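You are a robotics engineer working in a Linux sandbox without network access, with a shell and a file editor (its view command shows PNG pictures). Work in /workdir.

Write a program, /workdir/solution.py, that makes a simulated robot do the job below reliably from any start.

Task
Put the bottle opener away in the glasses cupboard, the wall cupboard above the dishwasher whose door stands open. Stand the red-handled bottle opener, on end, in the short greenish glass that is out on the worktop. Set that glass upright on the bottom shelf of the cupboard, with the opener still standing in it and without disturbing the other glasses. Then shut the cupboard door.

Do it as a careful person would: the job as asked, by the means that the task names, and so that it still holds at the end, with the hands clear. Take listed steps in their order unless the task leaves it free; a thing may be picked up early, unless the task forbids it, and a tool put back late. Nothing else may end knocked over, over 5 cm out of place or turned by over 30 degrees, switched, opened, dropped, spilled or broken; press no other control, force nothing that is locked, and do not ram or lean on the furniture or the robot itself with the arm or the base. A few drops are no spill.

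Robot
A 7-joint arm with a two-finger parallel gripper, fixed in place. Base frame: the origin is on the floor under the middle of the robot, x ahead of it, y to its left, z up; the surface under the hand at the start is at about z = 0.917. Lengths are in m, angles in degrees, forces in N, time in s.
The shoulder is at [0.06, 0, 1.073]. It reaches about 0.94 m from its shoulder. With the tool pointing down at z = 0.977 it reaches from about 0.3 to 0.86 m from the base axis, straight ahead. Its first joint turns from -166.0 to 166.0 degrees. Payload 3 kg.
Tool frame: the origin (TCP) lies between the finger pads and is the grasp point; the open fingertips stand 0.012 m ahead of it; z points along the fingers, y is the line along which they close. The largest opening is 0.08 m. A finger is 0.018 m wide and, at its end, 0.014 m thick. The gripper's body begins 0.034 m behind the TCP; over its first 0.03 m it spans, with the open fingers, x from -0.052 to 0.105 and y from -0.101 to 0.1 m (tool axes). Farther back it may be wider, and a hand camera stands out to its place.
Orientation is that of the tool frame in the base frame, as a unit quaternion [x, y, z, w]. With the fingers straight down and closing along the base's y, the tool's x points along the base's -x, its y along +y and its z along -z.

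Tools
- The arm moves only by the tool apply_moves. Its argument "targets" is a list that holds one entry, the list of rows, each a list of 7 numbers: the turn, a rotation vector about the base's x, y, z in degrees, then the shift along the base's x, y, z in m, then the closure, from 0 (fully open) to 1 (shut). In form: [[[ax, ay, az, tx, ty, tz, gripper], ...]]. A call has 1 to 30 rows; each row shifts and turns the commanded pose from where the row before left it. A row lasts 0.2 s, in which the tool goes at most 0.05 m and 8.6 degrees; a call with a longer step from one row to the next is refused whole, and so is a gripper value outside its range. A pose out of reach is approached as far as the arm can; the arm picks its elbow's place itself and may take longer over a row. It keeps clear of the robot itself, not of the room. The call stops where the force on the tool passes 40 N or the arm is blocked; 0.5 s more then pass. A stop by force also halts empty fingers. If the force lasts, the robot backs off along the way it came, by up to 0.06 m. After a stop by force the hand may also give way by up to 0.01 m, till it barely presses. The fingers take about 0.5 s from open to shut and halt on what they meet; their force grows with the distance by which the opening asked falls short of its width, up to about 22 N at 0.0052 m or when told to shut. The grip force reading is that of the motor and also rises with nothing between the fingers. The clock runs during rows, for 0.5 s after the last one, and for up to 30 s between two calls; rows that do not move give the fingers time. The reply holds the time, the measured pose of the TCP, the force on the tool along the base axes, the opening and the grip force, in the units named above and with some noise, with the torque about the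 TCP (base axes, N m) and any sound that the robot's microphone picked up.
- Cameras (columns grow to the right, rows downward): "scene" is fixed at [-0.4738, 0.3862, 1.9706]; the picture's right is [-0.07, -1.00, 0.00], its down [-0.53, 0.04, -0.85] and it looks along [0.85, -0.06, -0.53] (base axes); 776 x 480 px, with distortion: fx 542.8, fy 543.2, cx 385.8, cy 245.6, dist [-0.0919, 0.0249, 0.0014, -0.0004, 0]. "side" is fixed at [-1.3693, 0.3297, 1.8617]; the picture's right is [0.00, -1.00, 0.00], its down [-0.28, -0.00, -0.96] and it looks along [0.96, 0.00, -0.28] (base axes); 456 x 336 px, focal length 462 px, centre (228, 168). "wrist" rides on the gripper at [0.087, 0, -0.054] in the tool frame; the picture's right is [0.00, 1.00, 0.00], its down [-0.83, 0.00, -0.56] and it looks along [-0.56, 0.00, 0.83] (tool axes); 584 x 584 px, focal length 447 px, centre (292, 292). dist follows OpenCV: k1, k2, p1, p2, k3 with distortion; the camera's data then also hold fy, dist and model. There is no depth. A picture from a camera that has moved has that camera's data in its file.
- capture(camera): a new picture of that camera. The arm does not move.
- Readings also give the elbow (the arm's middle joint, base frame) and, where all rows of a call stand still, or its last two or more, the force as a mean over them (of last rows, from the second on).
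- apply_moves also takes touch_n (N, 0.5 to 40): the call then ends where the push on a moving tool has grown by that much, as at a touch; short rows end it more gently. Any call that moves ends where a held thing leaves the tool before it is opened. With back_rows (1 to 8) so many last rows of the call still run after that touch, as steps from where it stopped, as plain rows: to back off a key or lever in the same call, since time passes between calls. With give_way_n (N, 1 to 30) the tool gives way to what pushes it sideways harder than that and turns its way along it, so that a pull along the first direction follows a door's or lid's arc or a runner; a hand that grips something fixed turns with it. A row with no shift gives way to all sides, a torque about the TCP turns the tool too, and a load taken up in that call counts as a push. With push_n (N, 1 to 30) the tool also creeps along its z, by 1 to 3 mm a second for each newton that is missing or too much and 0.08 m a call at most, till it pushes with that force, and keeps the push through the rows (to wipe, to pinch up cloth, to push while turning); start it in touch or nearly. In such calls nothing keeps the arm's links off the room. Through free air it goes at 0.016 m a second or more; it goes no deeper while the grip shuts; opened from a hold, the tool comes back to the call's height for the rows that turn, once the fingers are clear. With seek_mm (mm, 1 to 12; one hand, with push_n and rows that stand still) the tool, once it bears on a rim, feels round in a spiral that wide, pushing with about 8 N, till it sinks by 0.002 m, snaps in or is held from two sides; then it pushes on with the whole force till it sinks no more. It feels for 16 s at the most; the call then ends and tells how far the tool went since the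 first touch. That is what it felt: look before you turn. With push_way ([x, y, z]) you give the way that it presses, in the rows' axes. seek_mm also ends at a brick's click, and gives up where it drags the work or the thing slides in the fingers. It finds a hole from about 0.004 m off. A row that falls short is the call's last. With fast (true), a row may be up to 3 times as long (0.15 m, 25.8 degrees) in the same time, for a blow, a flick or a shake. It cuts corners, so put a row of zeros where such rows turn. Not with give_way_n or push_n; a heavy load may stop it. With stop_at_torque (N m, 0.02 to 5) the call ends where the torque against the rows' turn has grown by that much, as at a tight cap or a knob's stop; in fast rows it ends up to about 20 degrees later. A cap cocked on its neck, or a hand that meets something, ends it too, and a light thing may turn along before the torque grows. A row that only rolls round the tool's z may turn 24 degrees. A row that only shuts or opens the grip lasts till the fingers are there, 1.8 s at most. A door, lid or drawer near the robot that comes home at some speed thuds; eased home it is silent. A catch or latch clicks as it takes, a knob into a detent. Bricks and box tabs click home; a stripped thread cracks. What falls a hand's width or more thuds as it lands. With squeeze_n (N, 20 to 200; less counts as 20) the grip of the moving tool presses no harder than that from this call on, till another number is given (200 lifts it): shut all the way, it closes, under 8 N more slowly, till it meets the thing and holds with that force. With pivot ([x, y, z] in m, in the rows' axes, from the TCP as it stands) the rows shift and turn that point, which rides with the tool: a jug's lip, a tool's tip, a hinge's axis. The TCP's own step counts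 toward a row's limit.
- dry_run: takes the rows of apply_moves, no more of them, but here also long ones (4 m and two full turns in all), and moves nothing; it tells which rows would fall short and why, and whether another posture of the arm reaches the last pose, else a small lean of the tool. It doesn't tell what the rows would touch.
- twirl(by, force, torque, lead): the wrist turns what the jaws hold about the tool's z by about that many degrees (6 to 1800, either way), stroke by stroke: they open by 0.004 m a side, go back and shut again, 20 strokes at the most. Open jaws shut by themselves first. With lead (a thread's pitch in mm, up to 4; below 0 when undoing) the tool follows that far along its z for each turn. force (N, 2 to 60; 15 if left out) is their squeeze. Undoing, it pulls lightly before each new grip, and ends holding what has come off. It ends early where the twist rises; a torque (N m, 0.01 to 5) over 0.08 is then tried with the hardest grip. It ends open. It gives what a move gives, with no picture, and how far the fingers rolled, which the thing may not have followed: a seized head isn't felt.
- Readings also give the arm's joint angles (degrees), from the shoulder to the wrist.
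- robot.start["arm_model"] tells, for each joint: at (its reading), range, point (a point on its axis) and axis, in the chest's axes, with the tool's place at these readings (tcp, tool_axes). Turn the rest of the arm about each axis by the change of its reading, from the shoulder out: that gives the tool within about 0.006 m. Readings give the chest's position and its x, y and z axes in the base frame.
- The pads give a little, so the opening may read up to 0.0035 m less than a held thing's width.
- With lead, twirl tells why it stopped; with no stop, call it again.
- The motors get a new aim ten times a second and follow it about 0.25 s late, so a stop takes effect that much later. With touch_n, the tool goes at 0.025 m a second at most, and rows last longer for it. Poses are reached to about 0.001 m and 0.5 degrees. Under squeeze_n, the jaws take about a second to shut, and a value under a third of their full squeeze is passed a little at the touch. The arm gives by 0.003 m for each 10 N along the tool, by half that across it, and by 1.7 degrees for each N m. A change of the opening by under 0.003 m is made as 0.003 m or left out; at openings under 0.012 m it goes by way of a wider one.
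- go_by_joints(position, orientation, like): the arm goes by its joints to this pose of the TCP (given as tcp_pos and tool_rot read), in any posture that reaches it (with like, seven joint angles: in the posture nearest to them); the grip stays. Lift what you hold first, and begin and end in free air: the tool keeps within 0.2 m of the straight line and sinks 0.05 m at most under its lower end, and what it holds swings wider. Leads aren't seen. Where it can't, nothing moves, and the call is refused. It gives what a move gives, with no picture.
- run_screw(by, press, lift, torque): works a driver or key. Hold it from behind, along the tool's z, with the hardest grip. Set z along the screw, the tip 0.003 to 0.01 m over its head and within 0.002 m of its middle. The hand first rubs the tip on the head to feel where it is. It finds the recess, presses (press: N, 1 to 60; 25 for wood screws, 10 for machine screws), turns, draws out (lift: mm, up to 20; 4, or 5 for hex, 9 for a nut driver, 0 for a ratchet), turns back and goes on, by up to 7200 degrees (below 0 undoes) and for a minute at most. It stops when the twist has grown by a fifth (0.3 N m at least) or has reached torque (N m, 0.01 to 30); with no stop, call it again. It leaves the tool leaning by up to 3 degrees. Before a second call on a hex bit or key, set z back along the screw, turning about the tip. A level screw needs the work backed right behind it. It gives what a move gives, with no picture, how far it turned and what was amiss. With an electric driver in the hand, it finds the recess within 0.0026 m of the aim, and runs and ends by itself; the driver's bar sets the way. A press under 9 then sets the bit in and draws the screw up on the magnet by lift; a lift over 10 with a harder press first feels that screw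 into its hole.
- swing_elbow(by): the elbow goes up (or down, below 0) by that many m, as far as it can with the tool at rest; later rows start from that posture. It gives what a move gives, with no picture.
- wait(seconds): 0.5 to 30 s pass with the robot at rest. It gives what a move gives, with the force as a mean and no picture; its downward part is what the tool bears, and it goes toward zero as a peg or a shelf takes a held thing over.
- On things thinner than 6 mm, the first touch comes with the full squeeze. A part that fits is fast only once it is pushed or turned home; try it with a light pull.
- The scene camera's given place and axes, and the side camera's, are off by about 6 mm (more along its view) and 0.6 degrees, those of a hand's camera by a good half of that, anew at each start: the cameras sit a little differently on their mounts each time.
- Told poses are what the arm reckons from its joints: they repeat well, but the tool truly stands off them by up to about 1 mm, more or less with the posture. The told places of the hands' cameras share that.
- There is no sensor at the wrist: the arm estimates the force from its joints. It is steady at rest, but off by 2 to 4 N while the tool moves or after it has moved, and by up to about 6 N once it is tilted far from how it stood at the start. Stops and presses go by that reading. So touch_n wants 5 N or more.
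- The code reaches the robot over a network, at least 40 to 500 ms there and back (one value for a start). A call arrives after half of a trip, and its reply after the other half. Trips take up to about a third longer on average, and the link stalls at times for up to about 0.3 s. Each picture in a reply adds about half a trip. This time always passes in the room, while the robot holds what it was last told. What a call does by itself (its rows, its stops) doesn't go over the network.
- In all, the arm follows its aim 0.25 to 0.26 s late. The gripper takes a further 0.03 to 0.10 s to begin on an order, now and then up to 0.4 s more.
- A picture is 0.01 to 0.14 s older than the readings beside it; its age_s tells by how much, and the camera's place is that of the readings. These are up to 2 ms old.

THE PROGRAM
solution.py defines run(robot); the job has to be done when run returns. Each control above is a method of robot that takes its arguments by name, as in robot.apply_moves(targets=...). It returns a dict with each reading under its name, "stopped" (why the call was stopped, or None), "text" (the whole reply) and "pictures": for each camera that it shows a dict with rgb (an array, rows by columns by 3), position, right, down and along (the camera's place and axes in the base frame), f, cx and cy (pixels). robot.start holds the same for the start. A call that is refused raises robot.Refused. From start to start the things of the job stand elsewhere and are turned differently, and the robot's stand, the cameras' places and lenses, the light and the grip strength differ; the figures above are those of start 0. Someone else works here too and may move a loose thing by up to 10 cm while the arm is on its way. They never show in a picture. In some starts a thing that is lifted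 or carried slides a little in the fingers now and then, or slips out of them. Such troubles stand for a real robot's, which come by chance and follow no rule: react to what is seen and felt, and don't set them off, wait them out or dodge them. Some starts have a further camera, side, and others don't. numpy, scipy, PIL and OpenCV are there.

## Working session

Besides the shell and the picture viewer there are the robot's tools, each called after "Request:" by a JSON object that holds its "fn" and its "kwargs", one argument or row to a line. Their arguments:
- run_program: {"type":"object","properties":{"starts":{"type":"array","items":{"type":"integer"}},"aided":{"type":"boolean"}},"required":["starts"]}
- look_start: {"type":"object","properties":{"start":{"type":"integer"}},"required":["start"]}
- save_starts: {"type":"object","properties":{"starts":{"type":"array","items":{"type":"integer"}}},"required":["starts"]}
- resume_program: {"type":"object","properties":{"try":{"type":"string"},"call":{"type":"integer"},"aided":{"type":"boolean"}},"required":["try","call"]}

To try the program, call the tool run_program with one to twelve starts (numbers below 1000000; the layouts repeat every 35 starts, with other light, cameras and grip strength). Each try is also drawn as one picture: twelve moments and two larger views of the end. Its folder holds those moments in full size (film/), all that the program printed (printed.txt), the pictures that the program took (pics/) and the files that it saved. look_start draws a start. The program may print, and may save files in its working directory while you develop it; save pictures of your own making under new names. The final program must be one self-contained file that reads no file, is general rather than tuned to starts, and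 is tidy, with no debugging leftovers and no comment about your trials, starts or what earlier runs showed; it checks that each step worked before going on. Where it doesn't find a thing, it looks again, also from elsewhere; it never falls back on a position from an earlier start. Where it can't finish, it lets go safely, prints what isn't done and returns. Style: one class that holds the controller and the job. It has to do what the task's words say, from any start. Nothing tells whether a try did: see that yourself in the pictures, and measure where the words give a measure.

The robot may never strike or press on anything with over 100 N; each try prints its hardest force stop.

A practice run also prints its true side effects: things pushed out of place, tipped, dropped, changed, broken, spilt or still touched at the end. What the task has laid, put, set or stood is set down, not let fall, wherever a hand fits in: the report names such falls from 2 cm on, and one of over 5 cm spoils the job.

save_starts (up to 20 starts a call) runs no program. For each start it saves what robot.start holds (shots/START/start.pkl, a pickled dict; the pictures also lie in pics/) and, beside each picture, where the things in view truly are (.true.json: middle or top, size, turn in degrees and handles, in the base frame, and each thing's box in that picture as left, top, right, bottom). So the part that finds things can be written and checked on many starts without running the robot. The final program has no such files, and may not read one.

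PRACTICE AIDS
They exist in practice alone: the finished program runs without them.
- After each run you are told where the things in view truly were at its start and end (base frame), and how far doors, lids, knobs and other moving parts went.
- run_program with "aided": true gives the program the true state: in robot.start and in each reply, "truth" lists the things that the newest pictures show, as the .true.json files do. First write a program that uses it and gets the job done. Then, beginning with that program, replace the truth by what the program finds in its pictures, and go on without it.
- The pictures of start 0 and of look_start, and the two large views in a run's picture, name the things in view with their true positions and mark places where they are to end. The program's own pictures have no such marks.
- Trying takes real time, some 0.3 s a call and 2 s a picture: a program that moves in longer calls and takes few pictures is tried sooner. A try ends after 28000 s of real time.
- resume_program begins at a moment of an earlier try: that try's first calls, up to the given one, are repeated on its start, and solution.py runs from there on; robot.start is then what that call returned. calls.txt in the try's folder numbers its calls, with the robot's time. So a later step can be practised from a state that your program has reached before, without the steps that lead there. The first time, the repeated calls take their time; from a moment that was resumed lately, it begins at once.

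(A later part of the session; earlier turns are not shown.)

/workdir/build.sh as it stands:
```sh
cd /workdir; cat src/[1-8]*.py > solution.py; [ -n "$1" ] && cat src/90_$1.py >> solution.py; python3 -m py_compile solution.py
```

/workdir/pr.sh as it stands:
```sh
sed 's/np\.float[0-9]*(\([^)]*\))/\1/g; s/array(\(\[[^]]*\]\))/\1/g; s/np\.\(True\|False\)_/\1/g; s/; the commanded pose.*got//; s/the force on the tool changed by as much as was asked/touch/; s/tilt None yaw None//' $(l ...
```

```bash
cd /workdir && cat src/50_job.py; cat brief.sh; cat devlog.py
```

```text
    # ---- The opener

    def plan_pick(self):
        """Legs and costs for taking the opener near its butt, or anyhow, so as to move it first."""
        along, flip, slant, roll = grid((0, 0.025, 0.05), (0, 180), (20, 12, 4, -3, -18), (0, -7, 7))
        awkward = (along > 0) | (flip > 0) | (slant < -3)
        middle, way = self.opener
        grasps = aim(middle + along[:, None] * way, azimuth_of(-way) + flip, 90 + slant, roll)
        lowest = np.abs(grasps[:, 2, :3]) @ (0.009, 0.028, FINGERTIP)  # corner of the fingertips
        grasps[:, 2, 3] = WORKTOP + lowest + 0.0015
        return ([(shifted(grasps, 0.065 * UP), self.room(), finger_balls(0.08)),
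                 (grasps, self.room("opener"), [])],
                (20 - slant) / 4 + np.abs(roll) / 2 + 30 * awkward)

    def pick_opener(self):
        _, grasp = self.home_in(self.plan_pick, self.find_opener, "the opener")
        self.set_fingers(0.5)
        self.glide(shifted(grasp, 0.05 * UP))
        self.creep(shifted(grasp, 0.009 * UP))
        for closure in (0.66, 0.68):
            if not self.glide(grasp, 0.002, touch=6):
                break
            self.glide(shifted(self.tool, 0.0015 * UP))
            self.set_fingers(closure)
        if not 0.008 < self.set_fingers(0.68, 0.74, 0.8, 1, 1, 1) < 0.03:
            raise Setback("the fingers missed the opener")
        middle, way = self.opener
        to_tool = np.linalg.inv(self.tool)
        self.grip = apply(to_tool, middle) * (1, 0, 1), unit(to_tool[:3, :3] @ way * (1, 0, 1))
        self.opener = None
        self.glide(shifted(grasp, 0.085 * UP), 0.008)

    def lay_opener(self):
        """Lay the opener down on a free part of the worktop."""
        middle, way = self.grip
        x, y, azimuth = grid(*SPARE_PLACES, range(0, 360, 30))
        downs = aim(place(x, y, OPENER_AXIS), azimuth, 90 - np.degrees(np.arctan(way[2] / way[0])))
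        downs = shifted(downs, -downs[:, :3, :3] @ middle)
        number = self.go([(shifted(downs, 0.06 * UP), self.room(), self.hand), (downs, self.room(), [])],
                         self.crowding(x, y, "opener"), "a free part of the worktop")
        self.glide(shifted(downs[number], 0.03 * UP))
        self.set_down(downs[number], 0.02)
        self.opener = apply(self.tool, middle), self.tool[:3, :3] @ way
        self.set_fingers(0.7, 0.6, 0.5, 0.36)
        self.glide(shifted(self.tool, 0.03 * UP))
        self.release()
        self.draw_back(0, 0.04)

    def stand_opener(self, side):
        """Lower the opener head first into the glass, leaning away from the hand, and let go.

        The hand comes from about the side from which it will take the glass.
        """
        azimuth, lean = grid(range(-100, 101, 10), (13, 20))
        back = -heading(azimuth)

        def plan():
            middle, way = self.grip
            tips = self.glass + GLASS_FLOOR * UP + back * lean[:, None] * 0.0005
            pitch = np.degrees(np.arctan2(way[2], -way[0])) + lean
            downs = aim(tips, azimuth, pitch)
            downs = shifted(downs, -downs[:, :3, :3] @ (middle + OPENER_TIP * way))
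            overs = shifted(downs, (GLASS_HEIGHT + 0.015) * UP)
            views = aim(overs[:, :3, 3] + 0.115 * back, azimuth, np.maximum(pitch, 33))
            return ([(views, self.room(), self.hand),
                     (overs, self.room("glass"), self.hand), (downs, self.room(), finger_balls(0.08)),
                     (shifted(downs, 0.07 * back + 0.04 * UP), self.room(), [])],
                    np.abs(wrap(azimuth - side)) / 25 + (lean - 13) / 3)

        def look():
            self.check_grip()
            self.find_glass()

        _, over, down, away = self.home_in(plan, look, "the glass")
        self.glide(over)
        self.glide(shifted(down, 0.07 * UP))
        if not self.set_down(down, 0.01):
            self.glide(over)
            raise Setback("the opener did not come to rest in the glass")
        self.release()
        self.glide(away, 0.01)

    # ---- The glass

    def shelf_spots(self, room):
        """Places and turns of the hand for setting the glass on the shelf, and a cost for each.

        They lie in the first gap from the side away from the door, as far in as the arm reaches.
        """
        def space(x, y):
            return distances(place(x, y, SHELF + 0.07), room).min(1) - GLASS_RADIUS

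        along = np.arange(SHELF_RIGHT + 0.118, -0.2, 0.01)
        gap = along[np.minimum(space(DEPTH, along), 0.015).argmax()]
        x, aside, azimuth, pitch = grid(DEPTH - np.array([0, 0.01, 0.024, 0.037, 0.047, 0.055]),
                                        np.arange(-2, 7) / 100, range(-10, 31, 10), (10, 14, 20, 26))
        cost = (DEPTH - x) / 0.002 + np.abs(aside) / 0.005 + np.maximum((pitch - 14) / 6, 14 - pitch)
        cost[space(np.maximum(x, LEAST_DEPTH), gap + aside) < 0.015] = np.inf
        return place(x, gap + aside, SHELF), azimuth, pitch, cost

    def plan_carry(self):
        """The posture before the glass, and the tool's poses from its grasp to its rest on the shelf."""
        room, fingers = self.room("inside", "glass", "opener"), finger_balls(0.066)
        feet, azimuth, pitch, cost = self.shelf_spots(room)
        spots = side_grasp(feet, azimuth, pitch)
        overs = shifted(spots, LIFT * UP)
        postures, which = self.postures_for(overs, count=9000)
        downs, reached = self.solve(postures, spots[which])
        cost = np.where(reached, cost[which], np.inf)
        cost += self.strain(downs, self.clearance(downs, room, finger_balls(0.08)))
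        cost += self.strain(postures, self.clearance(postures, room, []))

        ahead = heading(azimuth)
        fronts = shifted(overs, -ahead * (feet[:, :1] + 0.12) / ahead[:, :1])
        lows = aim(place(-0.125, self.rng.uniform(-0.55, -0.35, len(feet)), 1.06), azimuth, pitch)
        lifts = aim(self.glass + (GRIP_HEIGHT + 0.035) * UP, azimuth, pitch)
        poses = [pose for a, b, count in ((overs, fronts, 4), (fronts, lows, 5), (lows, lifts, 4))
                 for pose in np.linspace(a, b, count + 1)[1:]] + [shifted(lifts, -0.035 * UP)]
        stations = [(pose, lambda q: self.clearance(q, room, fingers)) for pose in poses]
        paths, which, cost = self.trace(postures, which, cost, stations, "tilt", 40)

        grasps = link_frames(self.base, paths[:, -1])[:, -1]
        azimuths = azimuth_of(grasps[:, :3, 2])
        hovers, reached = self.carry_on(paths[:, -1], shifted(grasps, 0.03 * UP - 0.09 * heading(azimuths)))
        cost += self.strain(hovers, self.clearance(hovers, room, finger_balls(0.08))) + 20 * ~plain(hovers)
        cost += (self.travel(hovers, paths[:, -1]) / 30) ** 2 + np.where(reached, 0, np.inf)
        if self.lean is not None:
            cost += (np.maximum(np.abs(wrap(azimuths - self.lean)) - 60, 0) / 15) ** 2
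        best = cost.argmin()
        if not np.isfinite(cost[best]):
            raise Setback("the arm cannot reach the glass")
        poses = link_frames(self.base, paths[best, ::-1])[:, -1]
        return hovers[best], np.array([*poses, spots[which[best]]])

    def shelve_glass(self):
        """Take the glass from the side, carry it upright to the shelf and set it down."""
        for _ in range(4):
            hover, poses = self.plan_carry()
            planned = self.glass
            self.reach(hover[None])
            self.find_glass()
            if self.lean is None:
                raise Setback("the opener is not in the glass")
            if (np.linalg.norm(self.glass - planned) < 0.02 and self.travel(self.posture, hover) < 20
                    and self.has_room(self.steps_through(poses, 0.04)).all()):
                break
        else:
            raise Setback("the glass does not stay in its place")
        self.take_glass(poses[0])
        foot = apply(np.linalg.inv(self.tool), self.glass)
        self.carry = np.array([self.tool, shifted(self.tool, 0.035 * UP), *poses[2:]])
        self.sweep(self.carry[1:2], 0.007)
        for part, pace in zip(np.split(self.carry[2:-1], (4, 9)), (0.025, 0.025, 0.015)):
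            self.check_glass(foot)
            self.sweep(part, pace)
        if not self.set_down(self.carry[-1], 0.024):
            raise Setback("the glass did not come to rest on the shelf")
        self.leave_glass()

    def take_glass(self, like):
        """Shut the fingers round the glass, with the hand turned like a pose."""
        azimuth, pitch = azimuth_of(like[:3, 2]), np.degrees(np.arcsin(-like[2, 2]))
        for short in (0.06, 0, 0, 0):
            self.glide(shifted(side_grasp(self.glass, azimuth, pitch), -short * heading(azimuth)), 0.008)
            if not self.see_glass(self.picture(), self.glass, 0.02):
                raise Setback("the glass is not before the fingers")
            if alike(self.tool, side_grasp(self.glass, azimuth, pitch), 0.0035, 3):
                break
        if not 0.06 < self.set_fingers(0.08, 0.16, 0.24, 0.32, 0.5, 1, 1) < 0.075:
            raise Setback("the fingers missed the glass")

    def leave_glass(self):
        """Let go of the glass where it stands, and take the hand away."""
        x, y, z = apply(self.tool, (0, 0, GRIP_SHORT))
        self.glass = place(x, y, SHELF if x > 0 and z > SHELF else WORKTOP)
        self.release()
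        self.draw_back(0.06, 0.004)
        self.draw_back(0.08, 0.02)

    def check_glass(self, foot):
        """Make sure that the glass has not slid far in the fingers and still holds the opener."""
        picture, foot = self.picture(), apply(self.tool, foot)
        feet = [foot - sag * UP for sag in np.arange(-0.02, 0.025, 0.002)]
        score, rim = max((find_rims(picture, f + GLASS_HEIGHT * UP, 0.008, GLASS_RADIUS - 0.001, 0.8)[0]
                          for f in feet), key=lambda found: found[0])
        seen = rim - GLASS_HEIGHT * UP
        if score < 0.15 or foot[2] - seen[2] > LIFT - 0.005:
            raise Setback("the glass has slid in the fingers")
        if find_standing_opener(picture, seen)[0] < 0.55:
            raise Setback("the opener is no longer in the glass")

    def return_glass(self):
        """Take the glass back the way it came and set it down on the worktop."""
        nearest = np.linalg.norm((self.carry - self.tool)[:-1, :3, 3], axis=1).argmin()
        self.sweep(self.carry[max(nearest, 1):0:-1], 0.025)
        self.set_down(self.carry[0], 0.024)
        self.leave_glass()

    def move_glass(self):
        """Stand the empty glass on a free part of the worktop."""
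        x, y, azimuth, pitch = grid(*SPARE_PLACES, range(-90, 91, 15), (20, 40))
        downs, fingers = side_grasp(place(x, y, WORKTOP), azimuth, pitch), finger_balls(0.08)

        def plan():
            grasps, room = side_grasp(self.glass, azimuth, pitch), self.room("glass")
            return ([(shifted(grasps, 0.03 * UP - 0.09 * heading(azimuth)), self.room(), fingers),
                     (grasps, room, fingers), (shifted(downs, 0.035 * UP), room, fingers),
                     (downs, room, fingers)], self.crowding(x, y, "glass"))

        _, grasp, over, down = self.home_in(plan, self.find_glass, "the glass")
        self.take_glass(grasp)
        self.carry = np.array([down, over])
        self.glide(shifted(self.tool, 0.035 * UP), 0.007)
        self.return_glass()

    def make_room(self):
        """Move the glass if the job can't be done where it stands; returns the side to take it from."""
        try:
            self.choose(*self.plan_pick(), "the opener")
            poses = self.plan_carry()[1]
        except Setback:
            self.move_glass()
            poses = self.plan_carry()[1]
        return azimuth_of(poses[0, :3, 2])

    def check_shelf(self):
        """Make sure that the glass stands on the shelf with the opener in it."""
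        picture = self.picture()
        for dips in ((30, 22), (38, 30), None):
            if self.see_glass(picture, self.glass, 0.05) and self.lean is not None:
                return
            if dips:
                picture = self.look_at(self.glass + GLASS_HEIGHT * UP, 0.26, dips, range(-20, 31, 10))
        raise Setback("the glass is not to be seen on the shelf with the opener in it")

    def push_glass_in(self):
        """Slide the glass farther in with the fingertips, which reach farther than the grip."""
        depth, height, pitch = grid(DEPTH - np.array([0, 0.008, 0.015]), (0.024, 0.03, 0.036), (8, 14, 20, 26))
        ends = aim(place(depth - 0.045, self.glass[1], SHELF + height), 0, pitch)
        starts = shifted(ends, place(self.glass[0] - depth - 0.02, 0, 0))
        room = self.room("inside", "glass")
        self.set_fingers(1)
        number = self.go([(shifted(starts, (-0.05, 0, 0.02)), self.room(), self.hand),
                          (starts, room, self.hand), (ends, room, self.hand)],
                         (DEPTH - depth) / 0.003 + height / 0.004, "the glass on the shelf")
        self.glide(starts[number])
        self.glide(ends[number], 0.003, touch=10)
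        self.glass = place(depth[number], *self.glass[1:])
        self.draw_back(0.11, 0.03)

    # ---- The door

    def push_door(self):
        """Push the door to with the shut fingertips near its handle, easing it home."""
        self.set_fingers(1)
        radius, height = grid((0.36, 0.42, 0.47), (1.368, 1.39))
        rest = self.room("door")

        def station(angle, off=0.016):
            door = boxes(DOOR_PARTS, door_pose(angle))
            points = apply(door_pose(angle), place(DOOR_FACE - off, -radius, height))
            return shifted(np.eye(4), points), lambda q: np.minimum(
                self.clearance(q, rest, self.hand) + 0.003, self.clearance(q, door, []))

        postures, which = self.postures_for(station(self.door, 0.056)[0], "place")
        cost = self.strain(postures, self.clearance(postures, self.room(), self.hand))
        cost += (0.47 - radius[which]) / 0.02 + self.travel(postures, self.posture) / 60 + 20 * ~plain(postures)
        angles = np.linspace(max(self.door, 1), 0, int(max(self.door, 1) / 5) + 2)
        paths, _, cost = self.trace(postures, which, cost, [station(a) for a in angles], "place", 22)
        path = paths[cost.argmin()]
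        self.reach(path[:1])
        poses, self.fan = link_frames(self.base, path[1:])[:, -1], []
        wide = max((angles > 10).sum(), 1)
        try:
            self.sweep(poses[:wide], 0.008)
            self.sweep(poses[wide:], 0.004, touch=12)
            for force in (12, 22, 30):
                if not self.clicked:
                    self.glide(shifted(poses[-1], (0.026, 0, 0)), 0.003, touch=force)
        finally:
            x, y = self.tool[:2, 3]
            self.note_door(max(np.degrees(np.arctan2(DOOR_FACE - 0.02 - x, -y)), 0), 2)
            self.glide(shifted(self.tool, -0.06 * heading(-self.door)))

    def shut_door(self):
        for _ in range(3):
            if not self.clicked:
                self.push_door()
            self.find_door()
            if self.door < (5 if self.clicked else 2):
                return
            self.clicked = False
        raise Setback("the door does not stay shut")

    # ---- The whole job

    def go_on(self):
        """Do what is left to do."""
        if self.door is None:
            self.calibrate_camera()
            self.find_kitchen_roughly()
        if self.tumblers is None:
            self.survey()
        if self.doubt > 2:
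            self.find_door()
        if self.glass is None or self.glass[2] < SHELF:
            self.find_glass()
            if self.lean is None:
                self.undone = [STAND, SHELVE, SHUT]
                self.find_opener()
                side = self.make_room()
                self.pick_opener()
                if self.grip[1][0] > 0 or abs(self.grip[0][0]) > 0.015:  # not held as it has to be
                    self.lay_opener()
                    self.pick_opener()
                self.stand_opener(side)
                self.find_glass()
            if self.lean is None:
                raise Setback("the opener does not stand in the glass")
            self.undone = [SHELVE, SHUT]
            self.shelve_glass()
        if SHELVE in self.undone:
            self.check_shelf()
            if self.glass[0] < LEAST_DEPTH:
                self.push_glass_in()
                self.check_shelf()
            self.undone = [SHUT]
        self.shut_door()
        self.undone = []

    def let_go(self):
        """Back away from what the arm has met, put down whatever is held and open the hand."""
        if self.retreat is not None:
            with suppress(Setback):
                self.follow([self.retreat])
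            self.retreat = None
            if self.door is not None:
                self.guess_door()
        if self.grip and self.state["width"] > 0.008:
            self.lay_opener()
        elif self.carry is not None and self.state["width"] > 0.05:
            self.return_glass()
        elif self.carry is not None:
            self.leave_glass()
        elif self.closure:
            self.release()

    def work(self):
        for _ in range(12):
            try:
                self.let_go()
                self.go_on()
                print("Done: the glass stands in the shut cupboard with the opener in it.")
                return
            except Setback as trouble:
                print(f"Setback: {trouble}.")
        with suppress(Setback):
            self.let_go()
        print("Not done:", "; ".join(self.undone) + ".")


def run(robot):
    Job(robot).work()
for r in "$@"; do echo == $r; bash pr.sh $r 170 | grep "REFUSED\|dev [1-9][0-9]\|survey\|set_down\|find_door\|guess\|lay_\|move_\|held [0-9]\|leant\|thud\|push_glass\|Setback\|Not done\|stopped stopped.*left" | grep -v "set_down (True, \[.\{10,12\} *-\?[0-4]\.\|glass \[-2[0-3]\|find_door (-\?0\.\|find_door (6[12]" | sed 's/dev 0.0 F.*//'; done
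import pickle,time,builtins,numpy as np
def print(*a):
    with open('dev.txt','a') as f: builtins.print(*a,file=f)
def truth_frame(t):
    dr=t['glasses cupboard door']; p=np.array(dr['pivot'][:2]); c=np.array(dr['centre'][:2])
    a=np.degrees(np.arctan2(*(c-p)[::-1]))-np.degrees(np.arctan2(0.611-0.753,0.278-0.533))-(62-dr['now'])
    yaw=np.radians(round(((a+180)%360-180)/5)*5)
    T=np.eye(4);T[:2,:2]=[[np.cos(yaw),-np.sin(yaw)],[np.sin(yaw),np.cos(yaw)]];T[:2,3]=p
    return np.linalg.inv(T)
class Logged:
    def __init__(s,robot):
        s.r=robot;s.start=robot.start;s.Refused=robot.Refused;s.things={};s.held={};s.log=[];s.n=0;s.note('start',{},robot.start);s.t=time.time()
    def note(s,name,a,r):
        tr=r.get('truth') or []
        if isinstance(tr,dict): tr=tr.get('things',tr)
        for x in tr:
            if x['name']=='green glass' and x['centre'][2]>1.7: continue
            o=s.things.get(x['name'])
            if o and x['name'] in('bottle opener','green glass','glasses cupboard door') and (np.abs(np.subtract(o['centre'],x['centre'])).max()>0.002 or abs((o.get('tilt') or 0)-(x.get('tilt') or 0))>1) and (not .01<r.get('width',0)<.075 or x['name']=='green glass' and (r.get('width',1)<.03 or abs(o['tilt']-x['tilt'])>1)) and name!='capture':
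                print('   truth',s.n,x['name'],x['centre'],'tilt',x.get('tilt'),'yaw',x.get('yaw'),x.get('now',''))
            s.things[x['name']]=x
            w=r.get('width')
            if w and r['finger_force']>5 and (x['name']=='bottle opener' and .01<w<.03 or x['name']=='green glass' and .05<w<.072):
                from scipy.spatial.transform import Rotation
                R=Rotation.from_quat(r['tool_rot']).inv();p=R.apply(np.subtract(x['centre'],r['tcp_pos']));ang=x.get('tilt')
                if x['name']=='bottle opener':
                    v=R.apply(np.subtract(x['centre'],x['handles'][0]));v/=np.linalg.norm(v);p=p-v*.048;ang=np.degrees(np.arctan2(v[2],-v[0]))
                old=s.held.get(x['name'])
                if not old or np.abs(old[0]-p).max()>.002 or abs(old[1]-ang)>2.5:
                    s.held[x['name']]=(p,ang);print('   held',s.n,x['name'],(p*1000).round(1),round(float(ang),1),'w',w)
            elif w: s.held.pop(x['name'],None)
        s.log.append((s.n,name,a,r))
    def __getattr__(s,name):
        def f(**a):
            s.n+=1
            try: r=getattr(s.r,name)(**a)
            except s.Refused as e:
                print('  call',s.n,name,'REFUSED',np.round(a.get('like',0)));s.log.append((s.n,name,a,{'pictures':{},'refused':str(e)}));raise
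            if name!='capture' and name!='dry_run':
                like=a.get('like'); dev=np.abs(np.subtract(like,r['joint angles'])).max() if like else 0
                snd=[l for l in r['text'].split('\n') if 'sound' in l or 'hear' in l or 'leant' in l]
                if r['stopped'] or dev>12 or snd or np.abs(r['force']).max()>8: print('  call',s.n,name,'t',r['time'],'stopped',r['stopped'],'dev %.1f'%dev,'F',r['force'],'w',r['width'],snd)
            if name=='capture' and 'tag' in s.__dict__: r['tag']=s.tag()
            s.note(name,a,r);return r
        return f
    def save(s):
        print('real time %.0f'%(time.time()-s.t));pickle.dump(s.log,open('log.pkl','wb'))

def instrument(G):
    """run() that logs all calls and prints what the vision finds beside the truth"""
    np.set_printoptions(precision=4,suppress=True,linewidth=200)
    Job=G['Job'];apply=G['apply'];unit=G['unit'];az=G['azimuth_of'];wrap=G['wrap']
    def run(robot):
        import inspect
        robot=Logged(robot);aided='glasses cupboard door' in robot.things
        TB=truth_frame(robot.things) if aided else None
        G['print']=lambda *a:(print(*a),builtins.print(*a))
        job=Job(robot);mm=lambda v:(np.array(v)*1000).round(1)
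        def tk(p): return apply(job.base,p)
        def opener():
            t=robot.things['bottle opener'];c=tk(t['centre']);w=unit(c-tk(t['handles'][0]));return c-w*.048,w
        def spy(name,show):
            f=G[name]
            def g(*a,**k):
                r=f(*a,**k)
                try:
                    if not any(x.function=='check_glass' and name=='find_rims' for x in inspect.stack()[1:4]): print('   ',robot.n,name,show(r,*a))
                except Exception as e: print('   ',robot.n,name,'?',repr(e))
                return r
            G[name]=g
        def rims(r,pic,middle,span,*a):
            s=[round(float(x[0]),2) for x in r[:3 if middle[2]!=1.364+.095 else 8]]
            if abs(middle[2]-1.459)<1e-6: return [(round(float(a),2),*b[:2].round(3).tolist()) for a,b in r[:7]]
            return (s,r[0][1].round(3),mm(r[0][1]-tk(robot.things['green glass']['centre'])-(0,0,.04)) if aided else '')
        def lying(r,*a):
            if not aided or r[1] is None: return r
            o,w=opener();return round(r[0],2),mm(r[1]-o),round(float(wrap(az(r[2])-az(w))),1)
        def held(r,pic,m0,w0):
            if r[1] is None: return r
            ang=lambda w:round(float(np.degrees(np.arctan2(w[2],-w[0]))),1);out=[round(r[0],2),'was',mm(m0),ang(w0),'now',mm(r[1]),ang(r[2])]
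            if aided: o,w=opener();I=np.linalg.inv(job.tool);out+=['true',mm(apply(I,o)),ang(I[:3,:3]@w)]
            return out
        spy('find_rims',rims);spy('find_lying_opener',lying);spy('find_held_opener',held)
        spy('find_standing_opener',lambda r,*a:(round(r[0],2),r[1],round(float(az(-opener()[1]))) if aided else ''))
        spy('search',lambda r,*a:r);spy('fit_kitchen',lambda r,*a:r)
        def trace(name,after=None):
            f=getattr(job,name)
            def g(*a,**k):
                if not after: print('>',robot.n,name,'t',job.state['time'])
                r=f(*a,**k)
                if after: print('<',robot.n,name,after(r,*a))
                return r
            setattr(job,name,g)
        def frame(*a):
            if not aided: return job.base[:2,3],az(job.base[:3,0]),job.door
            E=job.base@np.linalg.inv(TB);return 'err at shelf',mm(apply(E,(.05,-.45,0))-(.05,-.45,0))[:2],'yaw',az(E[:3,0]).round(2),'door',job.door
        for n in 'move_glass guess_door pick_opener lay_opener stand_opener shelve_glass return_glass check_shelf push_glass_in push_door let_go'.split(): trace(n)
        trace('survey',frame);trace('find_kitchen_roughly',frame)
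        trace('find_door',lambda *a:(job.door,robot.things['glasses cupboard door']['now'] if aided else ''))
        trace('set_down',lambda r,p,b:(r,mm(job.tool[:3,3]-p[:3,3])))
        trace('plan_carry',lambda r:('az',az(r[1][0,:3,2]).round(),'spot',r[1][-1,:3,3].round(3),az(r[1][-1,:3,2]).round(),'pitch',np.degrees(np.arcsin(-r[1][-1,2,2])).round()))
        robot.tag=lambda:'/'.join(f.function for f in inspect.stack()[2:8] if f.function in dir(Job) and f.function not in('picture','work','go_on'))
        try: job.work()
        finally: robot.save()
    return run
```

```bash
cd /workdir && ./build.sh dev && tail -8 solution.py
```

```text
def run(robot):
    Job(robot).work()


import sys; sys.path.insert(0, '/workdir')
import devlog
run = devlog.instrument(globals())
```

Request:
{"fn": "run_program", "kwargs": {
  "starts": [36,37,38,39,40,41,42,43,44,45,47,61],
  "aided": true
}}

```text
start 36: the program ran to its end; ended at 222 s after 96 calls; force stops 0; side effects: none; picture: runs/018_start36/film.png
truly, at the start (base frame, m): bottle opener middle [0.667, -0.366, 0.922], turned -45.0 degrees; green glass middle [0.62, -0.091, 0.95], turned -151.0 degrees; glasses cupboard bottom shelf top [0.925, -0.2, 1.364], turned -135.0 degrees; glasses cupboard door middle [0.735, 0.2, 1.705], turned to 62.0 degrees (shut 0.0, open 105.0); water glass middle [0.89, -0.136, 1.412], turned -120.0 degrees; water glass middle [0.955, -0.064, 1.412], turned -127.0 degrees; water glass middle [0.899, -0.303, 1.412], turned -135.0 degrees; tall glass middle [0.776, -0.242, 1.67], turned -133.0 degrees; tall glass middle [0.717, -0.303, 1.67], turned -144.0 degrees
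truly, at the end (base frame, m): bottle opener middle [0.765, -0.277, 1.435], turned 124.0 degrees; green glass middle [0.757, -0.267, 1.404], turned -136.0 degrees; glasses cupboard bottom shelf top [0.925, -0.2, 1.364], turned -135.0 degrees; glasses cupboard door middle [0.813, -0.09, 1.705], turned to -0.0 degrees (shut 0.0, open 105.0); water glass middle [0.89, -0.136, 1.412], turned -120.0 degrees; water glass middle [0.955, -0.064, 1.412], turned -127.0 degrees
truly, parts that move: glasses cupboard door turns from 0 (shut) to 105 (open) degrees: 62 at the start, -0 to 62 on the way, -0 at the end; dishwasher start button slides from 0 (shut) to 3 (open) mm: -0 at the start, -0 to -0 on the way, -0 at the end; dishwasher programme button slides from 0 (shut) to 3 (open) mm: -0 at the start, -0 to -0 on the way, -0 at the end; oven function knob turns from 0 (shut) to 180 (open) degrees: 0 at the start, 0 to 0 on the way, 0 at the end; gas hob front left knob turns from 0 (shut) to 160 (open) degrees: 0 at the start, 0 to 0 on the way, 0 at the end
Setback: the fingers missed the opener.
Done: the glass stands in the shut cupboard with the opener in it.

start 37: the program ran to its end; ended at 251 s after 104 calls; force stops 0; side effects: none; picture: runs/018_start37/film.png
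truly, at the start (base frame, m): bottle opener middle [0.309, 0.117, 0.922], turned -32.0 degrees; green glass middle [0.556, 0.469, 0.95], turned 64.0 degrees; glasses cupboard door middle [0.278, 0.511, 1.705], turned to 62.0 degrees (shut 0.0, open 105.0); tall glass middle [0.622, 0.142, 1.67], turned -99.0 degrees; front left burner cap middle [0.415, -0.12, 0.94], turned -90.0 degrees; front left pan support middle [0.415, -0.12, 0.938], turned -90.0 degrees; back left burner cap middle [0.655, -0.095, 0.94], turned -90.0 degrees
truly, at the end (base frame, m): bottle opener middle [0.64, 0.206, 1.435], turned -167.0 degrees; green glass middle [0.629, 0.203, 1.404], turned 75.0 degrees; glasses cupboard door middle [0.539, 0.362, 1.705], turned to -0.0 degrees (shut 0.0, open 105.0)
truly, parts that move: glasses cupboard door turns from 0 (shut) to 105 (open) degrees: 62 at the start, -0 to 62 on the way, -0 at the end; left grease filter turns from 0 (shut) to 70 (open) degrees: 0.2 at the start, 0.2 to 0.2 on the way, 0.2 at the end; dishwasher power button slides from 0 (shut) to 3 (open) mm: -0 at the start, -0 to -0 on the way, -0 at the end; gas hob front left knob turns from 0 (shut) to 160 (open) degrees: 0 at the start, 0 to 0 on the way, 0 at the end
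Done: the glass stands in the shut cupboard with the opener in it.

start 38: the program ran to its end; ended at 182 s after 87 calls; force stops 0; side effects: none; picture: runs/018_start38/film.png
truly, at the start (base frame, m): bottle opener middle [0.734, 0.015, 0.922], turned 42.0 degrees; green glass middle [0.754, 0.367, 0.95], turned -67.0 degrees; glasses cupboard bottom shelf top [0.946, 0.212, 1.364], turned -90.0 degrees; glasses cupboard door middle [0.528, 0.361, 1.705], turned to 62.0 degrees (shut 0.0, open 105.0); water glass middle [0.875, 0.319, 1.412], turned -75.0 degrees; water glass middle [0.87, 0.415, 1.412], turned -82.0 degrees
truly, at the end (base frame, m): bottle opener middle [0.88, 0.076, 1.435], turned -108.0 degrees; green glass middle [0.877, 0.064, 1.404], turned -89.0 degrees; glasses cupboard bottom shelf top [0.946, 0.212, 1.364], turned -90.0 degrees; glasses cupboard door middle [0.789, 0.212, 1.705], turned to -0.0 degrees (shut 0.0, open 105.0); water glass middle [0.875, 0.319, 1.412], turned -75.0 degrees; tall glass middle [0.87, 0.077, 1.67], turned -88.0 degrees; tall glass middle [0.871, 0.17, 1.67], turned -81.0 degrees; tall glass middle [0.872, 0.265, 1.67], turned -89.0 degrees; water glass middle [1.0, 0.206, 1.412], turned -90.0 degrees; water glass middle [0.87, 0.415, 1.412], turned -82.0 degrees; tall glass middle [0.96, 0.19, 1.67], turned -99.0 degrees; water glass middle [1.0, 0.306, 1.412], turned -90.0 degrees; tall glass middle [0.872, 0.361, 1.67], turned -90.0 degrees
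truly, parts that move: glasses cupboard door turns from 0 (shut) to 105 (open) degrees: 62 at the start, -0 to 62 on the way, -0 at the end
Done: the glass stands in the shut cupboard with the opener in it.

start 39: the program ran to its end; ended at 166 s after 66 calls; force stops 0; side effects: none; picture: runs/018_start39/film.png
truly, at the start (base frame, m): bottle opener middle [0.817, 0.093, 0.922], turned 149.0 degrees; green glass middle [0.732, -0.063, 0.95], turned -151.0 degrees; glasses cupboard bottom shelf top [0.96, -0.094, 1.364], turned -135.0 degrees; glasses cupboard door middle [0.77, 0.306, 1.705], turned to 62.0 degrees (shut 0.0, open 105.0); water glass middle [0.869, -0.086, 1.412], turned -120.0 degrees; water glass middle [0.934, -0.013, 1.412], turned -127.0 degrees; water glass middle [0.878, -0.253, 1.412], turned -135.0 degrees; water glass middle [0.949, -0.182, 1.412], turned -135.0 degrees
truly, at the end (base frame, m): bottle opener middle [0.797, -0.158, 1.435], turned 133.0 degrees; green glass middle [0.787, -0.15, 1.404], turned -123.0 degrees; glasses cupboard door middle [0.849, 0.016, 1.705], turned to -0.0 degrees (shut 0.0, open 105.0); tall glass middle [0.752, -0.197, 1.67], turned -144.0 degrees
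truly, parts that move: glasses cupboard door turns from 0 (shut) to 105 (open) degrees: 62 at the start, -0 to 62 on the way, -0 at the end; left grease filter turns from 0 (shut) to 70 (open) degrees: 0.2 at the start, 0.2 to 0.2 on the way, 0.2 at the end; oven function knob turns from 0 (shut) to 180 (open) degrees: 0 at the start, 0 to 0 on the way, 0 at the end; gas hob front left knob turns from 0 (shut) to 160 (open) degrees: 0 at the start, 0 to 0 on the way, 0 at the end
Done: the glass stands in the shut cupboard with the opener in it.

start 40: the program ran to its end; ended at 240 s after 118 calls; force stops 0; side effects: none; picture: runs/018_start40/film.png
truly, at the start (base frame, m): bottle opener middle [0.33, -0.093, 0.922], turned -70.0 degrees; green glass middle [0.474, 0.047, 0.95], turned 66.0 degrees; glasses cupboard door middle [0.558, 0.164, 1.705], turned to 62.0 degrees (shut 0.0, open 105.0); tall glass middle [0.665, -0.212, 1.67], turned -126.0 degrees; kitchen roll middle [0.916, -0.017, 1.043], turned -135.0 degrees; tall glass middle [0.599, -0.277, 1.67], turned -133.0 degrees
truly, at the end (base frame, m): bottle opener middle [0.591, -0.316, 1.435], turned 114.0 degrees; green glass middle [0.585, -0.305, 1.404], turned 70.0 degrees; glasses cupboard door middle [0.637, -0.125, 1.705], turned to -0.0 degrees (shut 0.0, open 105.0); tall glass middle [0.599, -0.277, 1.67], turned -133.0 degrees; tall glass middle [0.54, -0.339, 1.67], turned -144.0 degrees
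truly, parts that move: glasses cupboard door turns from 0 (shut) to 105 (open) degrees: 62 at the start, -0 to 62 on the way, -0 at the end; dishwasher power button slides from 0 (shut) to 3 (open) mm: -0 at the start, -0 to -0 on the way, -0 at the end; dishwasher start button slides from 0 (shut) to 3 (open) mm: -0 at the start, -0 to -0 on the way, -0 at the end; dishwasher programme button slides from 0 (shut) to 3 (open) mm: -0 at the start, -0 to -0 on the way, -0 at the end; oven function knob turns from 0 (shut) to 180 (open) degrees: 0 at the start, 0 to 0 on the way, 0 at the end; gas hob front left knob turns from 0 (shut) to 160 (open) degrees: 0 at the start, 0 to 0 on the way, 0 at the end
Setback: what was held has slipped out.
Setback: what was held has slipped out.
Done: the glass stands in the shut cupboard with the opener in it.

start 41: the program ran to its end; ended at 256 s after 122 calls; force stops 0; side effects: none; picture: runs/018_start41/film.png
truly, at the start (base frame, m): bottle opener middle [0.22, -0.612, 0.922], turned -81.0 degrees; green glass middle [0.5, -0.628, 0.95], turned -70.0 degrees; glasses cupboard door middle [0.611, -0.278, 1.705], turned to 62.0 degrees (shut 0.0, open 105.0)
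truly, at the end (base frame, m): bottle opener middle [0.29, -0.636, 1.435], turned 20.0 degrees; green glass middle [0.301, -0.63, 1.404], turned -71.0 degrees; glasses cupboard door middle [0.462, -0.539, 1.705], turned to -0.0 degrees (shut 0.0, open 105.0); water glass middle [0.602, -0.654, 1.412], turned -165.0 degrees; tall glass middle [0.42, -0.621, 1.67], turned -171.0 degrees; tall glass middle [0.515, -0.622, 1.67], turned -179.0 degrees
truly, parts that move: glasses cupboard door turns from 0 (shut) to 105 (open) degrees: 62 at the start, -0 to 62 on the way, -0 at the end
Setback: what was held has slipped out.
Setback: what was held has slipped out.
Setback: what was held has slipped out.
Done: the glass stands in the shut cupboard with the opener in it.

start 42: the program ran to its end; ended at 268 s after 111 calls; force stops 0; side effects: none; picture: runs/018_start42/film.png
truly, at the start (base frame, m): bottle opener middle [0.722, -0.014, 0.922], turned 22.0 degrees; green glass middle [0.685, 0.29, 0.95], turned -115.0 degrees; glasses cupboard bottom shelf top [1.046, 0.212, 1.364], turned -90.0 degrees; glasses cupboard door middle [0.628, 0.361, 1.705], turned to 62.0 degrees (shut 0.0, open 105.0)
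truly, at the end (base frame, m): bottle opener middle [0.96, 0.063, 1.435], turned -65.0 degrees; green glass middle [0.967, 0.052, 1.404], turned -116.0 degrees; glasses cupboard bottom shelf top [1.046, 0.212, 1.364], turned -90.0 degrees; glasses cupboard door middle [0.889, 0.212, 1.705], turned to -0.0 degrees (shut 0.0, open 105.0); water glass middle [0.975, 0.313, 1.412], turned -75.0 degrees; tall glass middle [0.97, 0.077, 1.67], turned -88.0 degrees; tall glass middle [0.971, 0.17, 1.67], turned -81.0 degrees; tall glass middle [0.972, -0.008, 1.67], turned -99.0 degrees; tall glass middle [0.972, 0.265, 1.67], turned -89.0 degrees; water glass middle [0.97, 0.41, 1.412], turned -82.0 degrees; water glass middle [1.1, 0.201, 1.412], turned -90.0 degrees
truly, parts that move: glasses cupboard door turns from 0 (shut) to 105 (open) degrees: 62 at the start, -0 to 62 on the way, -0 at the end
Setback: what was held has slipped out.
Done: the glass stands in the shut cupboard with the opener in it.

start 43: the program ran to its end; ended at 183 s after 87 calls; force stops 0; side effects: none; picture: runs/018_start43/film.png
truly, at the start (base frame, m): bottle opener middle [0.639, -0.327, 0.922], turned 88.0 degrees; green glass middle [0.703, -0.195, 0.95], turned -14.0 degrees; glasses cupboard door middle [0.629, 0.164, 1.705], turned to 62.0 degrees (shut 0.0, open 105.0); water glass middle [0.798, -0.157, 1.412], turned -120.0 degrees; water glass middle [0.863, -0.085, 1.412], turned -127.0 degrees; tall glass middle [0.67, -0.277, 1.67], turned -133.0 degrees; tall glass middle [0.736, -0.212, 1.67], turned -126.0 degrees; tall glass middle [0.804, -0.146, 1.67], turned -134.0 degrees
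truly, at the end (base frame, m): bottle opener middle [0.665, -0.307, 1.435], turned 140.0 degrees; green glass middle [0.655, -0.3, 1.404], turned -6.0 degrees; glasses cupboard door middle [0.707, -0.125, 1.705], turned to -0.0 degrees (shut 0.0, open 105.0); water glass middle [0.798, -0.157, 1.412], turned -120.0 degrees; water glass middle [0.863, -0.085, 1.412], turned -127.0 degrees; tall glass middle [0.804, -0.146, 1.67], turned -134.0 degrees
truly, parts that move: glasses cupboard door turns from 0 (shut) to 105 (open) degrees: 62 at the start, -0 to 62 on the way, -0 at the end
Done: the glass stands in the shut cupboard with the opener in it.

start 44: the program ran to its end; ended at 248 s after 120 calls; force stops 0; side effects: none; picture: runs/018_start44/film.png
truly, at the start (base frame, m): bottle opener middle [0.552, -0.071, 0.922], turned 164.0 degrees; green glass middle [0.584, 0.206, 0.95], turned 139.0 degrees; glasses cupboard bottom shelf top [0.846, 0.212, 1.364], turned -90.0 degrees; glasses cupboard door middle [0.428, 0.361, 1.705], turned to 62.0 degrees (shut 0.0, open 105.0); water glass middle [0.775, 0.192, 1.412], turned -75.0 degrees; water glass middle [0.77, 0.289, 1.412], turned -82.0 degrees; water glass middle [0.9, 0.18, 1.412], turned -90.0 degrees; water glass middle [0.9, 0.28, 1.412], turned -90.0 degrees; tall glass middle [0.77, 0.077, 1.67], turned -88.0 degrees; tall glass middle [0.771, 0.17, 1.67], turned -81.0 degrees; tall glass middle [0.772, -0.008, 1.67], turned -99.0 degrees; tall glass middle [0.772, 0.265, 1.67], turned -89.0 degrees
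truly, at the end (base frame, m): bottle opener middle [0.784, 0.042, 1.435], turned 156.0 degrees; green glass middle [0.772, 0.046, 1.404], turned 126.0 degrees; glasses cupboard door middle [0.689, 0.212, 1.705], turned to -0.0 degrees (shut 0.0, open 105.0)
truly, parts that move: glasses cupboard door turns from 0 (shut) to 105 (open) degrees: 62 at the start, -0 to 62 on the way, -0 at the end; oven function knob turns from 0 (shut) to 180 (open) degrees: 0 at the start, 0 to 0 on the way, 0 at the end; gas hob front left knob turns from 0 (shut) to 160 (open) degrees: 0 at the start, 0 to 0 on the way, 0 at the end; oven temperature knob turns from 0 (shut) to 260 (open) degrees: 0 at the start, 0 to 0 on the way, 0 at the end; gas hob back left knob turns from 0 (shut) to 160 (open) degrees: 0 at the start, 0 to 0 on the way, 0 at the end; gas hob back right knob turns from 0 (shut) to 160 (open) degrees: 0 at the start, 0 to 0 on the way, 0 at the end; gas hob front right knob turns from 0 (shut) to 160 (open) degrees: 0 at the start, 0 to 0 on the way, 0 at the end; oven timer knob turns from 0 (shut) to 270 (open) degrees: 0 at the start, 0 to 0 on the way, 0 at the end
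Setback: what was held has slipped out.
Setback: the glass has slid in the fingers.
Setback: what was held has slipped out.
Done: the glass stands in the shut cupboard with the opener in it.

start 45: the program ran to its end; ended at 163 s after 77 calls; force stops 0; side effects: none; picture: runs/018_start45/film.png
truly, at the start (base frame, m): bottle opener middle [0.643, -0.48, 0.922], turned 20.0 degrees; green glass middle [0.692, -0.296, 0.95], turned -22.0 degrees; glasses cupboard bottom shelf top [0.818, -0.377, 1.364], turned -135.0 degrees; glasses cupboard door middle [0.629, 0.023, 1.705], turned to 62.0 degrees (shut 0.0, open 105.0); water glass middle [0.805, -0.291, 1.412], turned -120.0 degrees; water glass middle [0.869, -0.22, 1.412], turned -127.0 degrees; water glass middle [0.884, -0.389, 1.412], turned -135.0 degrees; tall glass middle [0.67, -0.419, 1.67], turned -133.0 degrees; tall glass middle [0.736, -0.354, 1.67], turned -126.0 degrees
truly, at the end (base frame, m): bottle opener middle [0.662, -0.451, 1.435], turned 126.0 degrees; green glass middle [0.654, -0.441, 1.404], turned -27.0 degrees; glasses cupboard door middle [0.707, -0.267, 1.705], turned to -0.0 degrees (shut 0.0, open 105.0); water glass middle [0.805, -0.291, 1.412], turned -120.0 degrees; water glass middle [0.869, -0.22, 1.412], turned -127.0 degrees; tall glass middle [0.736, -0.354, 1.67], turned -126.0 degrees; tall glass middle [0.67, -0.419, 1.67], turned -133.0 degrees; tall glass middle [0.804, -0.288, 1.67], turned -134.0 degrees; tall glass middle [0.872, -0.22, 1.67], turned -135.0 degrees
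truly, parts that move: glasses cupboard door turns from 0 (shut) to 105 (open) degrees: 62 at the start, -0 to 62 on the way, -0 at the end
Done: the glass stands in the shut cupboard with the opener in it.

start 47: the program ran to its end; ended at 194 s after 75 calls; force stops 0; side effects: none; picture: runs/018_start47/film.png
truly, at the start (base frame, m): bottle opener middle [0.505, -0.098, 0.922], turned 125.0 degrees; green glass middle [0.566, 0.078, 0.95], turned -60.0 degrees; glasses cupboard bottom shelf top [0.796, 0.162, 1.364], turned -90.0 degrees; glasses cupboard door middle [0.378, 0.311, 1.705], turned to 62.0 degrees (shut 0.0, open 105.0); water glass middle [0.725, 0.171, 1.412], turned -75.0 degrees; water glass middle [0.72, 0.268, 1.412], turned -82.0 degrees; water glass middle [0.85, 0.059, 1.412], turned -90.0 degrees; water glass middle [0.85, 0.159, 1.412], turned -90.0 degrees; water glass middle [0.85, 0.259, 1.412], turned -90.0 degrees; tall glass middle [0.72, 0.027, 1.67], turned -88.0 degrees; tall glass middle [0.721, 0.12, 1.67], turned -81.0 degrees; tall glass middle [0.722, -0.058, 1.67], turned -99.0 degrees; tall glass middle [0.722, 0.215, 1.67], turned -89.0 degrees; tall glass middle [0.81, 0.14, 1.67], turned -99.0 degrees
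truly, at the end (base frame, m): bottle opener middle [0.737, 0.0, 1.435], turned 151.0 degrees; green glass middle [0.725, 0.006, 1.404], turned -55.0 degrees; glasses cupboard bottom shelf top [0.796, 0.162, 1.364], turned -90.0 degrees; glasses cupboard door middle [0.639, 0.162, 1.705], turned to -0.0 degrees (shut 0.0, open 105.0); water glass middle [0.725, 0.171, 1.412], turned -75.0 degrees; water glass middle [0.72, 0.268, 1.412], turned -82.0 degrees; tall glass middle [0.72, 0.027, 1.67], turned -88.0 degrees; tall glass middle [0.721, 0.12, 1.67], turned -81.0 degrees; tall glass middle [0.722, 0.215, 1.67], turned -89.0 degrees
truly, parts that move: glasses cupboard door turns from 0 (shut) to 105 (open) degrees: 62 at the start, -0 to 62 on the way, -0 at the end; gas hob front left knob turns from 0 (shut) to 160 (open) degrees: 0 at the start, 0 to 0 on the way, 0 at the end
Done: the glass stands in the shut cupboard with the opener in it.

start 61: the program ran to its end; ended at 232 s after 100 calls; force stops 0; side effects: none; picture: runs/018_start61/film.png
truly, at the start (base frame, m): bottle opener middle [0.496, 0.079, 0.922], turned 179.0 degrees; green glass middle [0.585, 0.173, 0.95], turned -69.0 degrees; glasses cupboard bottom shelf top [0.846, 0.212, 1.364], turned -90.0 degrees; glasses cupboard door middle [0.428, 0.361, 1.705], turned to 62.0 degrees (shut 0.0, open 105.0); water glass middle [0.775, 0.201, 1.412], turned -75.0 degrees; water glass middle [0.77, 0.298, 1.412], turned -82.0 degrees; water glass middle [0.9, 0.089, 1.412], turned -90.0 degrees; water glass middle [0.9, 0.189, 1.412], turned -90.0 degrees; water glass middle [0.9, 0.289, 1.412], turned -90.0 degrees; tall glass middle [0.77, 0.077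, 1.67], turned -88.0 degrees; tall glass middle [0.771, 0.17, 1.67], turned -81.0 degrees; tall glass middle [0.772, -0.008, 1.67], turned -99.0 degrees; tall glass middle [0.772, 0.265, 1.67], turned -89.0 degrees
truly, at the end (base frame, m): bottle opener middle [0.784, 0.053, 1.435], turned -172.0 degrees; green glass middle [0.772, 0.05, 1.404], turned -62.0 degrees; glasses cupboard bottom shelf top [0.846, 0.212, 1.364], turned -90.0 degrees; glasses cupboard door middle [0.689, 0.212, 1.705], turned to -0.0 degrees (shut 0.0, open 105.0); water glass middle [0.775, 0.201, 1.412], turned -75.0 degrees; water glass middle [0.77, 0.298, 1.412], turned -82.0 degrees; tall glass middle [0.771, 0.17, 1.67], turned -81.0 degrees; tall glass middle [0.77, 0.077, 1.67], turned -88.0 degrees; tall glass middle [0.772, 0.265, 1.67], turned -89.0 degrees; water glass middle [0.9, 0.289, 1.412], turned -90.0 degrees; tall glass middle [0.772, 0.361, 1.67], turned -90.0 degrees
truly, parts that move: glasses cupboard door turns from 0 (shut) to 105 (open) degrees: 62 at the start, -0 to 62 on the way, -0 at the end
Done: the glass stands in the shut cupboard with the opener in it.
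```

```bash
cd /workdir && bash brief.sh runs/018_*
```

```text
== runs/018_start36
< 11 survey ('err at shelf', [0. , 5.5], 'yaw', 0.75, 'door', 61.5)
Setback: the fingers missed the opener.
   held 51 bottle opener [ 2.3 -0.2  8.1] 10.1 w 0.0217
  call 87 go_by_joints REFUSED [  57.   24.  -34.  109. -119.  103. -183.]
== runs/018_start37
< 11 survey ('err at shelf', [-3.7,  1.2], 'yaw', -0.48, 'door', 62.75)
   held 38 bottle opener [-44.3   0.1  21.8] -158.2 w 0.0175
> 39 lay_opener t 86.0
   held 57 bottle opener [ 0.2 -0.4  4.3] 10.2 w 0.022
  call 102 go_by_joints REFUSED [ 111.  -33.  -29.  146. -131.  132.  -84.]
== runs/018_start38
< 11 survey ('err at shelf', [-2.4, -1.6], 'yaw', 0.37, 'door', 61.5)
   held 32 bottle opener [ 2.4 -0.   5. ] 18.5 w 0.022
== runs/018_start39
< 9 survey ('err at shelf', [-0.2,  3.2], 'yaw', -0.45, 'door', 62.0)
   held 23 bottle opener [-2.2  0.3  6.9] -5.3 w 0.0218
   held 46 green glass [-14.4   0.1  10.8] 7.0 w 0.067
   held 49 green glass [-11.3  -0.4  10.2] 8.0 w 0.0665
< 49 set_down (True, [ 0.1, -0. , -6.6])
< 66 find_door (-1.0, -0.0)
== runs/018_start40
< 13 survey ('err at shelf', [-1. ,  2.7], 'yaw', 0.58, 'door', 61.25)
   held 38 bottle opener [-0.6  0.2  7.3] -4.8 w 0.0218
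   held 40 bottle opener [-0.3  0.4  5.2] -1.5 w 0.0218
   held 42 bottle opener [-0.5 -0.2  4.4] 1.6 w 0.0218
  call 63 apply_moves t 120.8 stopped stopped in row 6: the held thing left the tool; the commanded pose is now the measured one 
Setback: what was held has slipped out.
  call 80 apply_moves t 151.1 stopped stopped in row 9: the held thing left the tool; the commanded pose is now the measured one 
   held 80 bottle opener [-20.9   0.4   8.6] -21.0 w 0.0189
Setback: what was held has slipped out.
   held 96 green glass [-18.8   0.8  14. ] 2.0 w 0.068
  call 116 go_by_joints REFUSED [  61.  -39.  -28.  151. -134.  130.  -86.]
== runs/018_start41
< 16 survey ('err at shelf', [-2.7,  2.1], 'yaw', 0.03, 'door', 62.0)
   held 28 bottle opener [ 2.7 -0.5  5.2] 17.9 w 0.0221
Setback: what was held has slipped out.
   held 42 bottle opener [ 2.  -0.2  3.7] 20.1 w 0.0221
  call 44 apply_moves t 93.9 stopped stopped in row 1: the held thing left the tool; the commanded pose is now the measured one 
Setback: what was held has slipped out.
   held 62 bottle opener [ 2.1 -0.2  4.7] 18.3 w 0.0221
  call 85 apply_moves t 169.3 stopped stopped in row 7: the held thing left the tool; the commanded pose is now the measured one 
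Setback: what was held has slipped out.
== runs/018_start42
< 8 find_door (60.5, 62.0)
< 11 survey ('err at shelf', [1.2, 0.5], 'yaw', 0.9, 'door', 60.5)
   held 39 bottle opener [3.4 0.7 4.5] 20.0 w 0.0221
  call 40 apply_moves t 92.1 stopped stopped in row 11: the held thing left the tool; the commanded pose is now the measured one 
Setback: what was held has slipped out.
   held 56 bottle opener [3.  0.4 4.7] 18.0 w 0.0221
> 92 push_glass_in t 207.2
== runs/018_start43
< 12 survey ('err at shelf', [-1.1,  1.3], 'yaw', 0.14, 'door', 61.75)
   held 33 bottle opener [2.3 0.6 4.9] 18.2 w 0.022
== runs/018_start44
< 10 survey ('err at shelf', [ 4.6, -3.6], 'yaw', -0.47, 'door', 61.25)
   held 28 bottle opener [1.7 0.4 8.2] 10.1 w 0.0216
  call 59 apply_moves t 115.6 stopped stopped in row 5: the held thing left the tool; the commanded pose is now the measured one 
Setback: what was held has slipped out.
Setback: the glass has slid in the fingers.
  call 73 apply_moves t 137.9 stopped stopped in row 1: the held thing left the tool; the commanded pose is now the measured one 
Setback: what was held has slipped out.
== runs/018_start45
  call 10 go_by_joints t 19.1 stopped None dev 52.8 F [0.4, -0.7, 2.1] w 0.08 []
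< 11 survey ('err at shelf', [0.4, 2.3], 'yaw', 0.08, 'door', 61.5)
   held 25 bottle opener [ 0.6 -0.2  4.7] 2.5 w 0.022
   held 31 bottle opener [0.5 0.7 3.7] 7.2 w 0.022
== runs/018_start47
< 10 survey ('err at shelf', [ 1.2, -1.7], 'yaw', -0.91, 'door', 61.75)
   held 26 bottle opener [-0.5 -0.8  7.1] -4.8 w 0.0221
== runs/018_start61
< 10 find_door (60.0, 62.0)
< 13 survey ('err at shelf', [0.6, 0.2], 'yaw', 0.93, 'door', 60.0)
   held 26 bottle opener [-21.7  -0.3  13.8] -158.1 w 0.0211
> 27 lay_opener t 57.1
   held 30 bottle opener [-25.6  -0.6  14.5] -161.9 w 0.0203
   held 32 bottle opener [-25.7   0.   15.6] -157.7 w 0.0203
   held 49 bottle opener [2.1 0.4 4.7] 18.3 w 0.0218
   held 53 bottle opener [ 1.7 -0.1  3.9] 21.4 w 0.0218
   held 54 bottle opener [ 1.6 -0.2  3.7] 24.8 w 0.0218
   held 82 green glass [-18.1  -0.4   9.8] 6.0 w 0.0679
```

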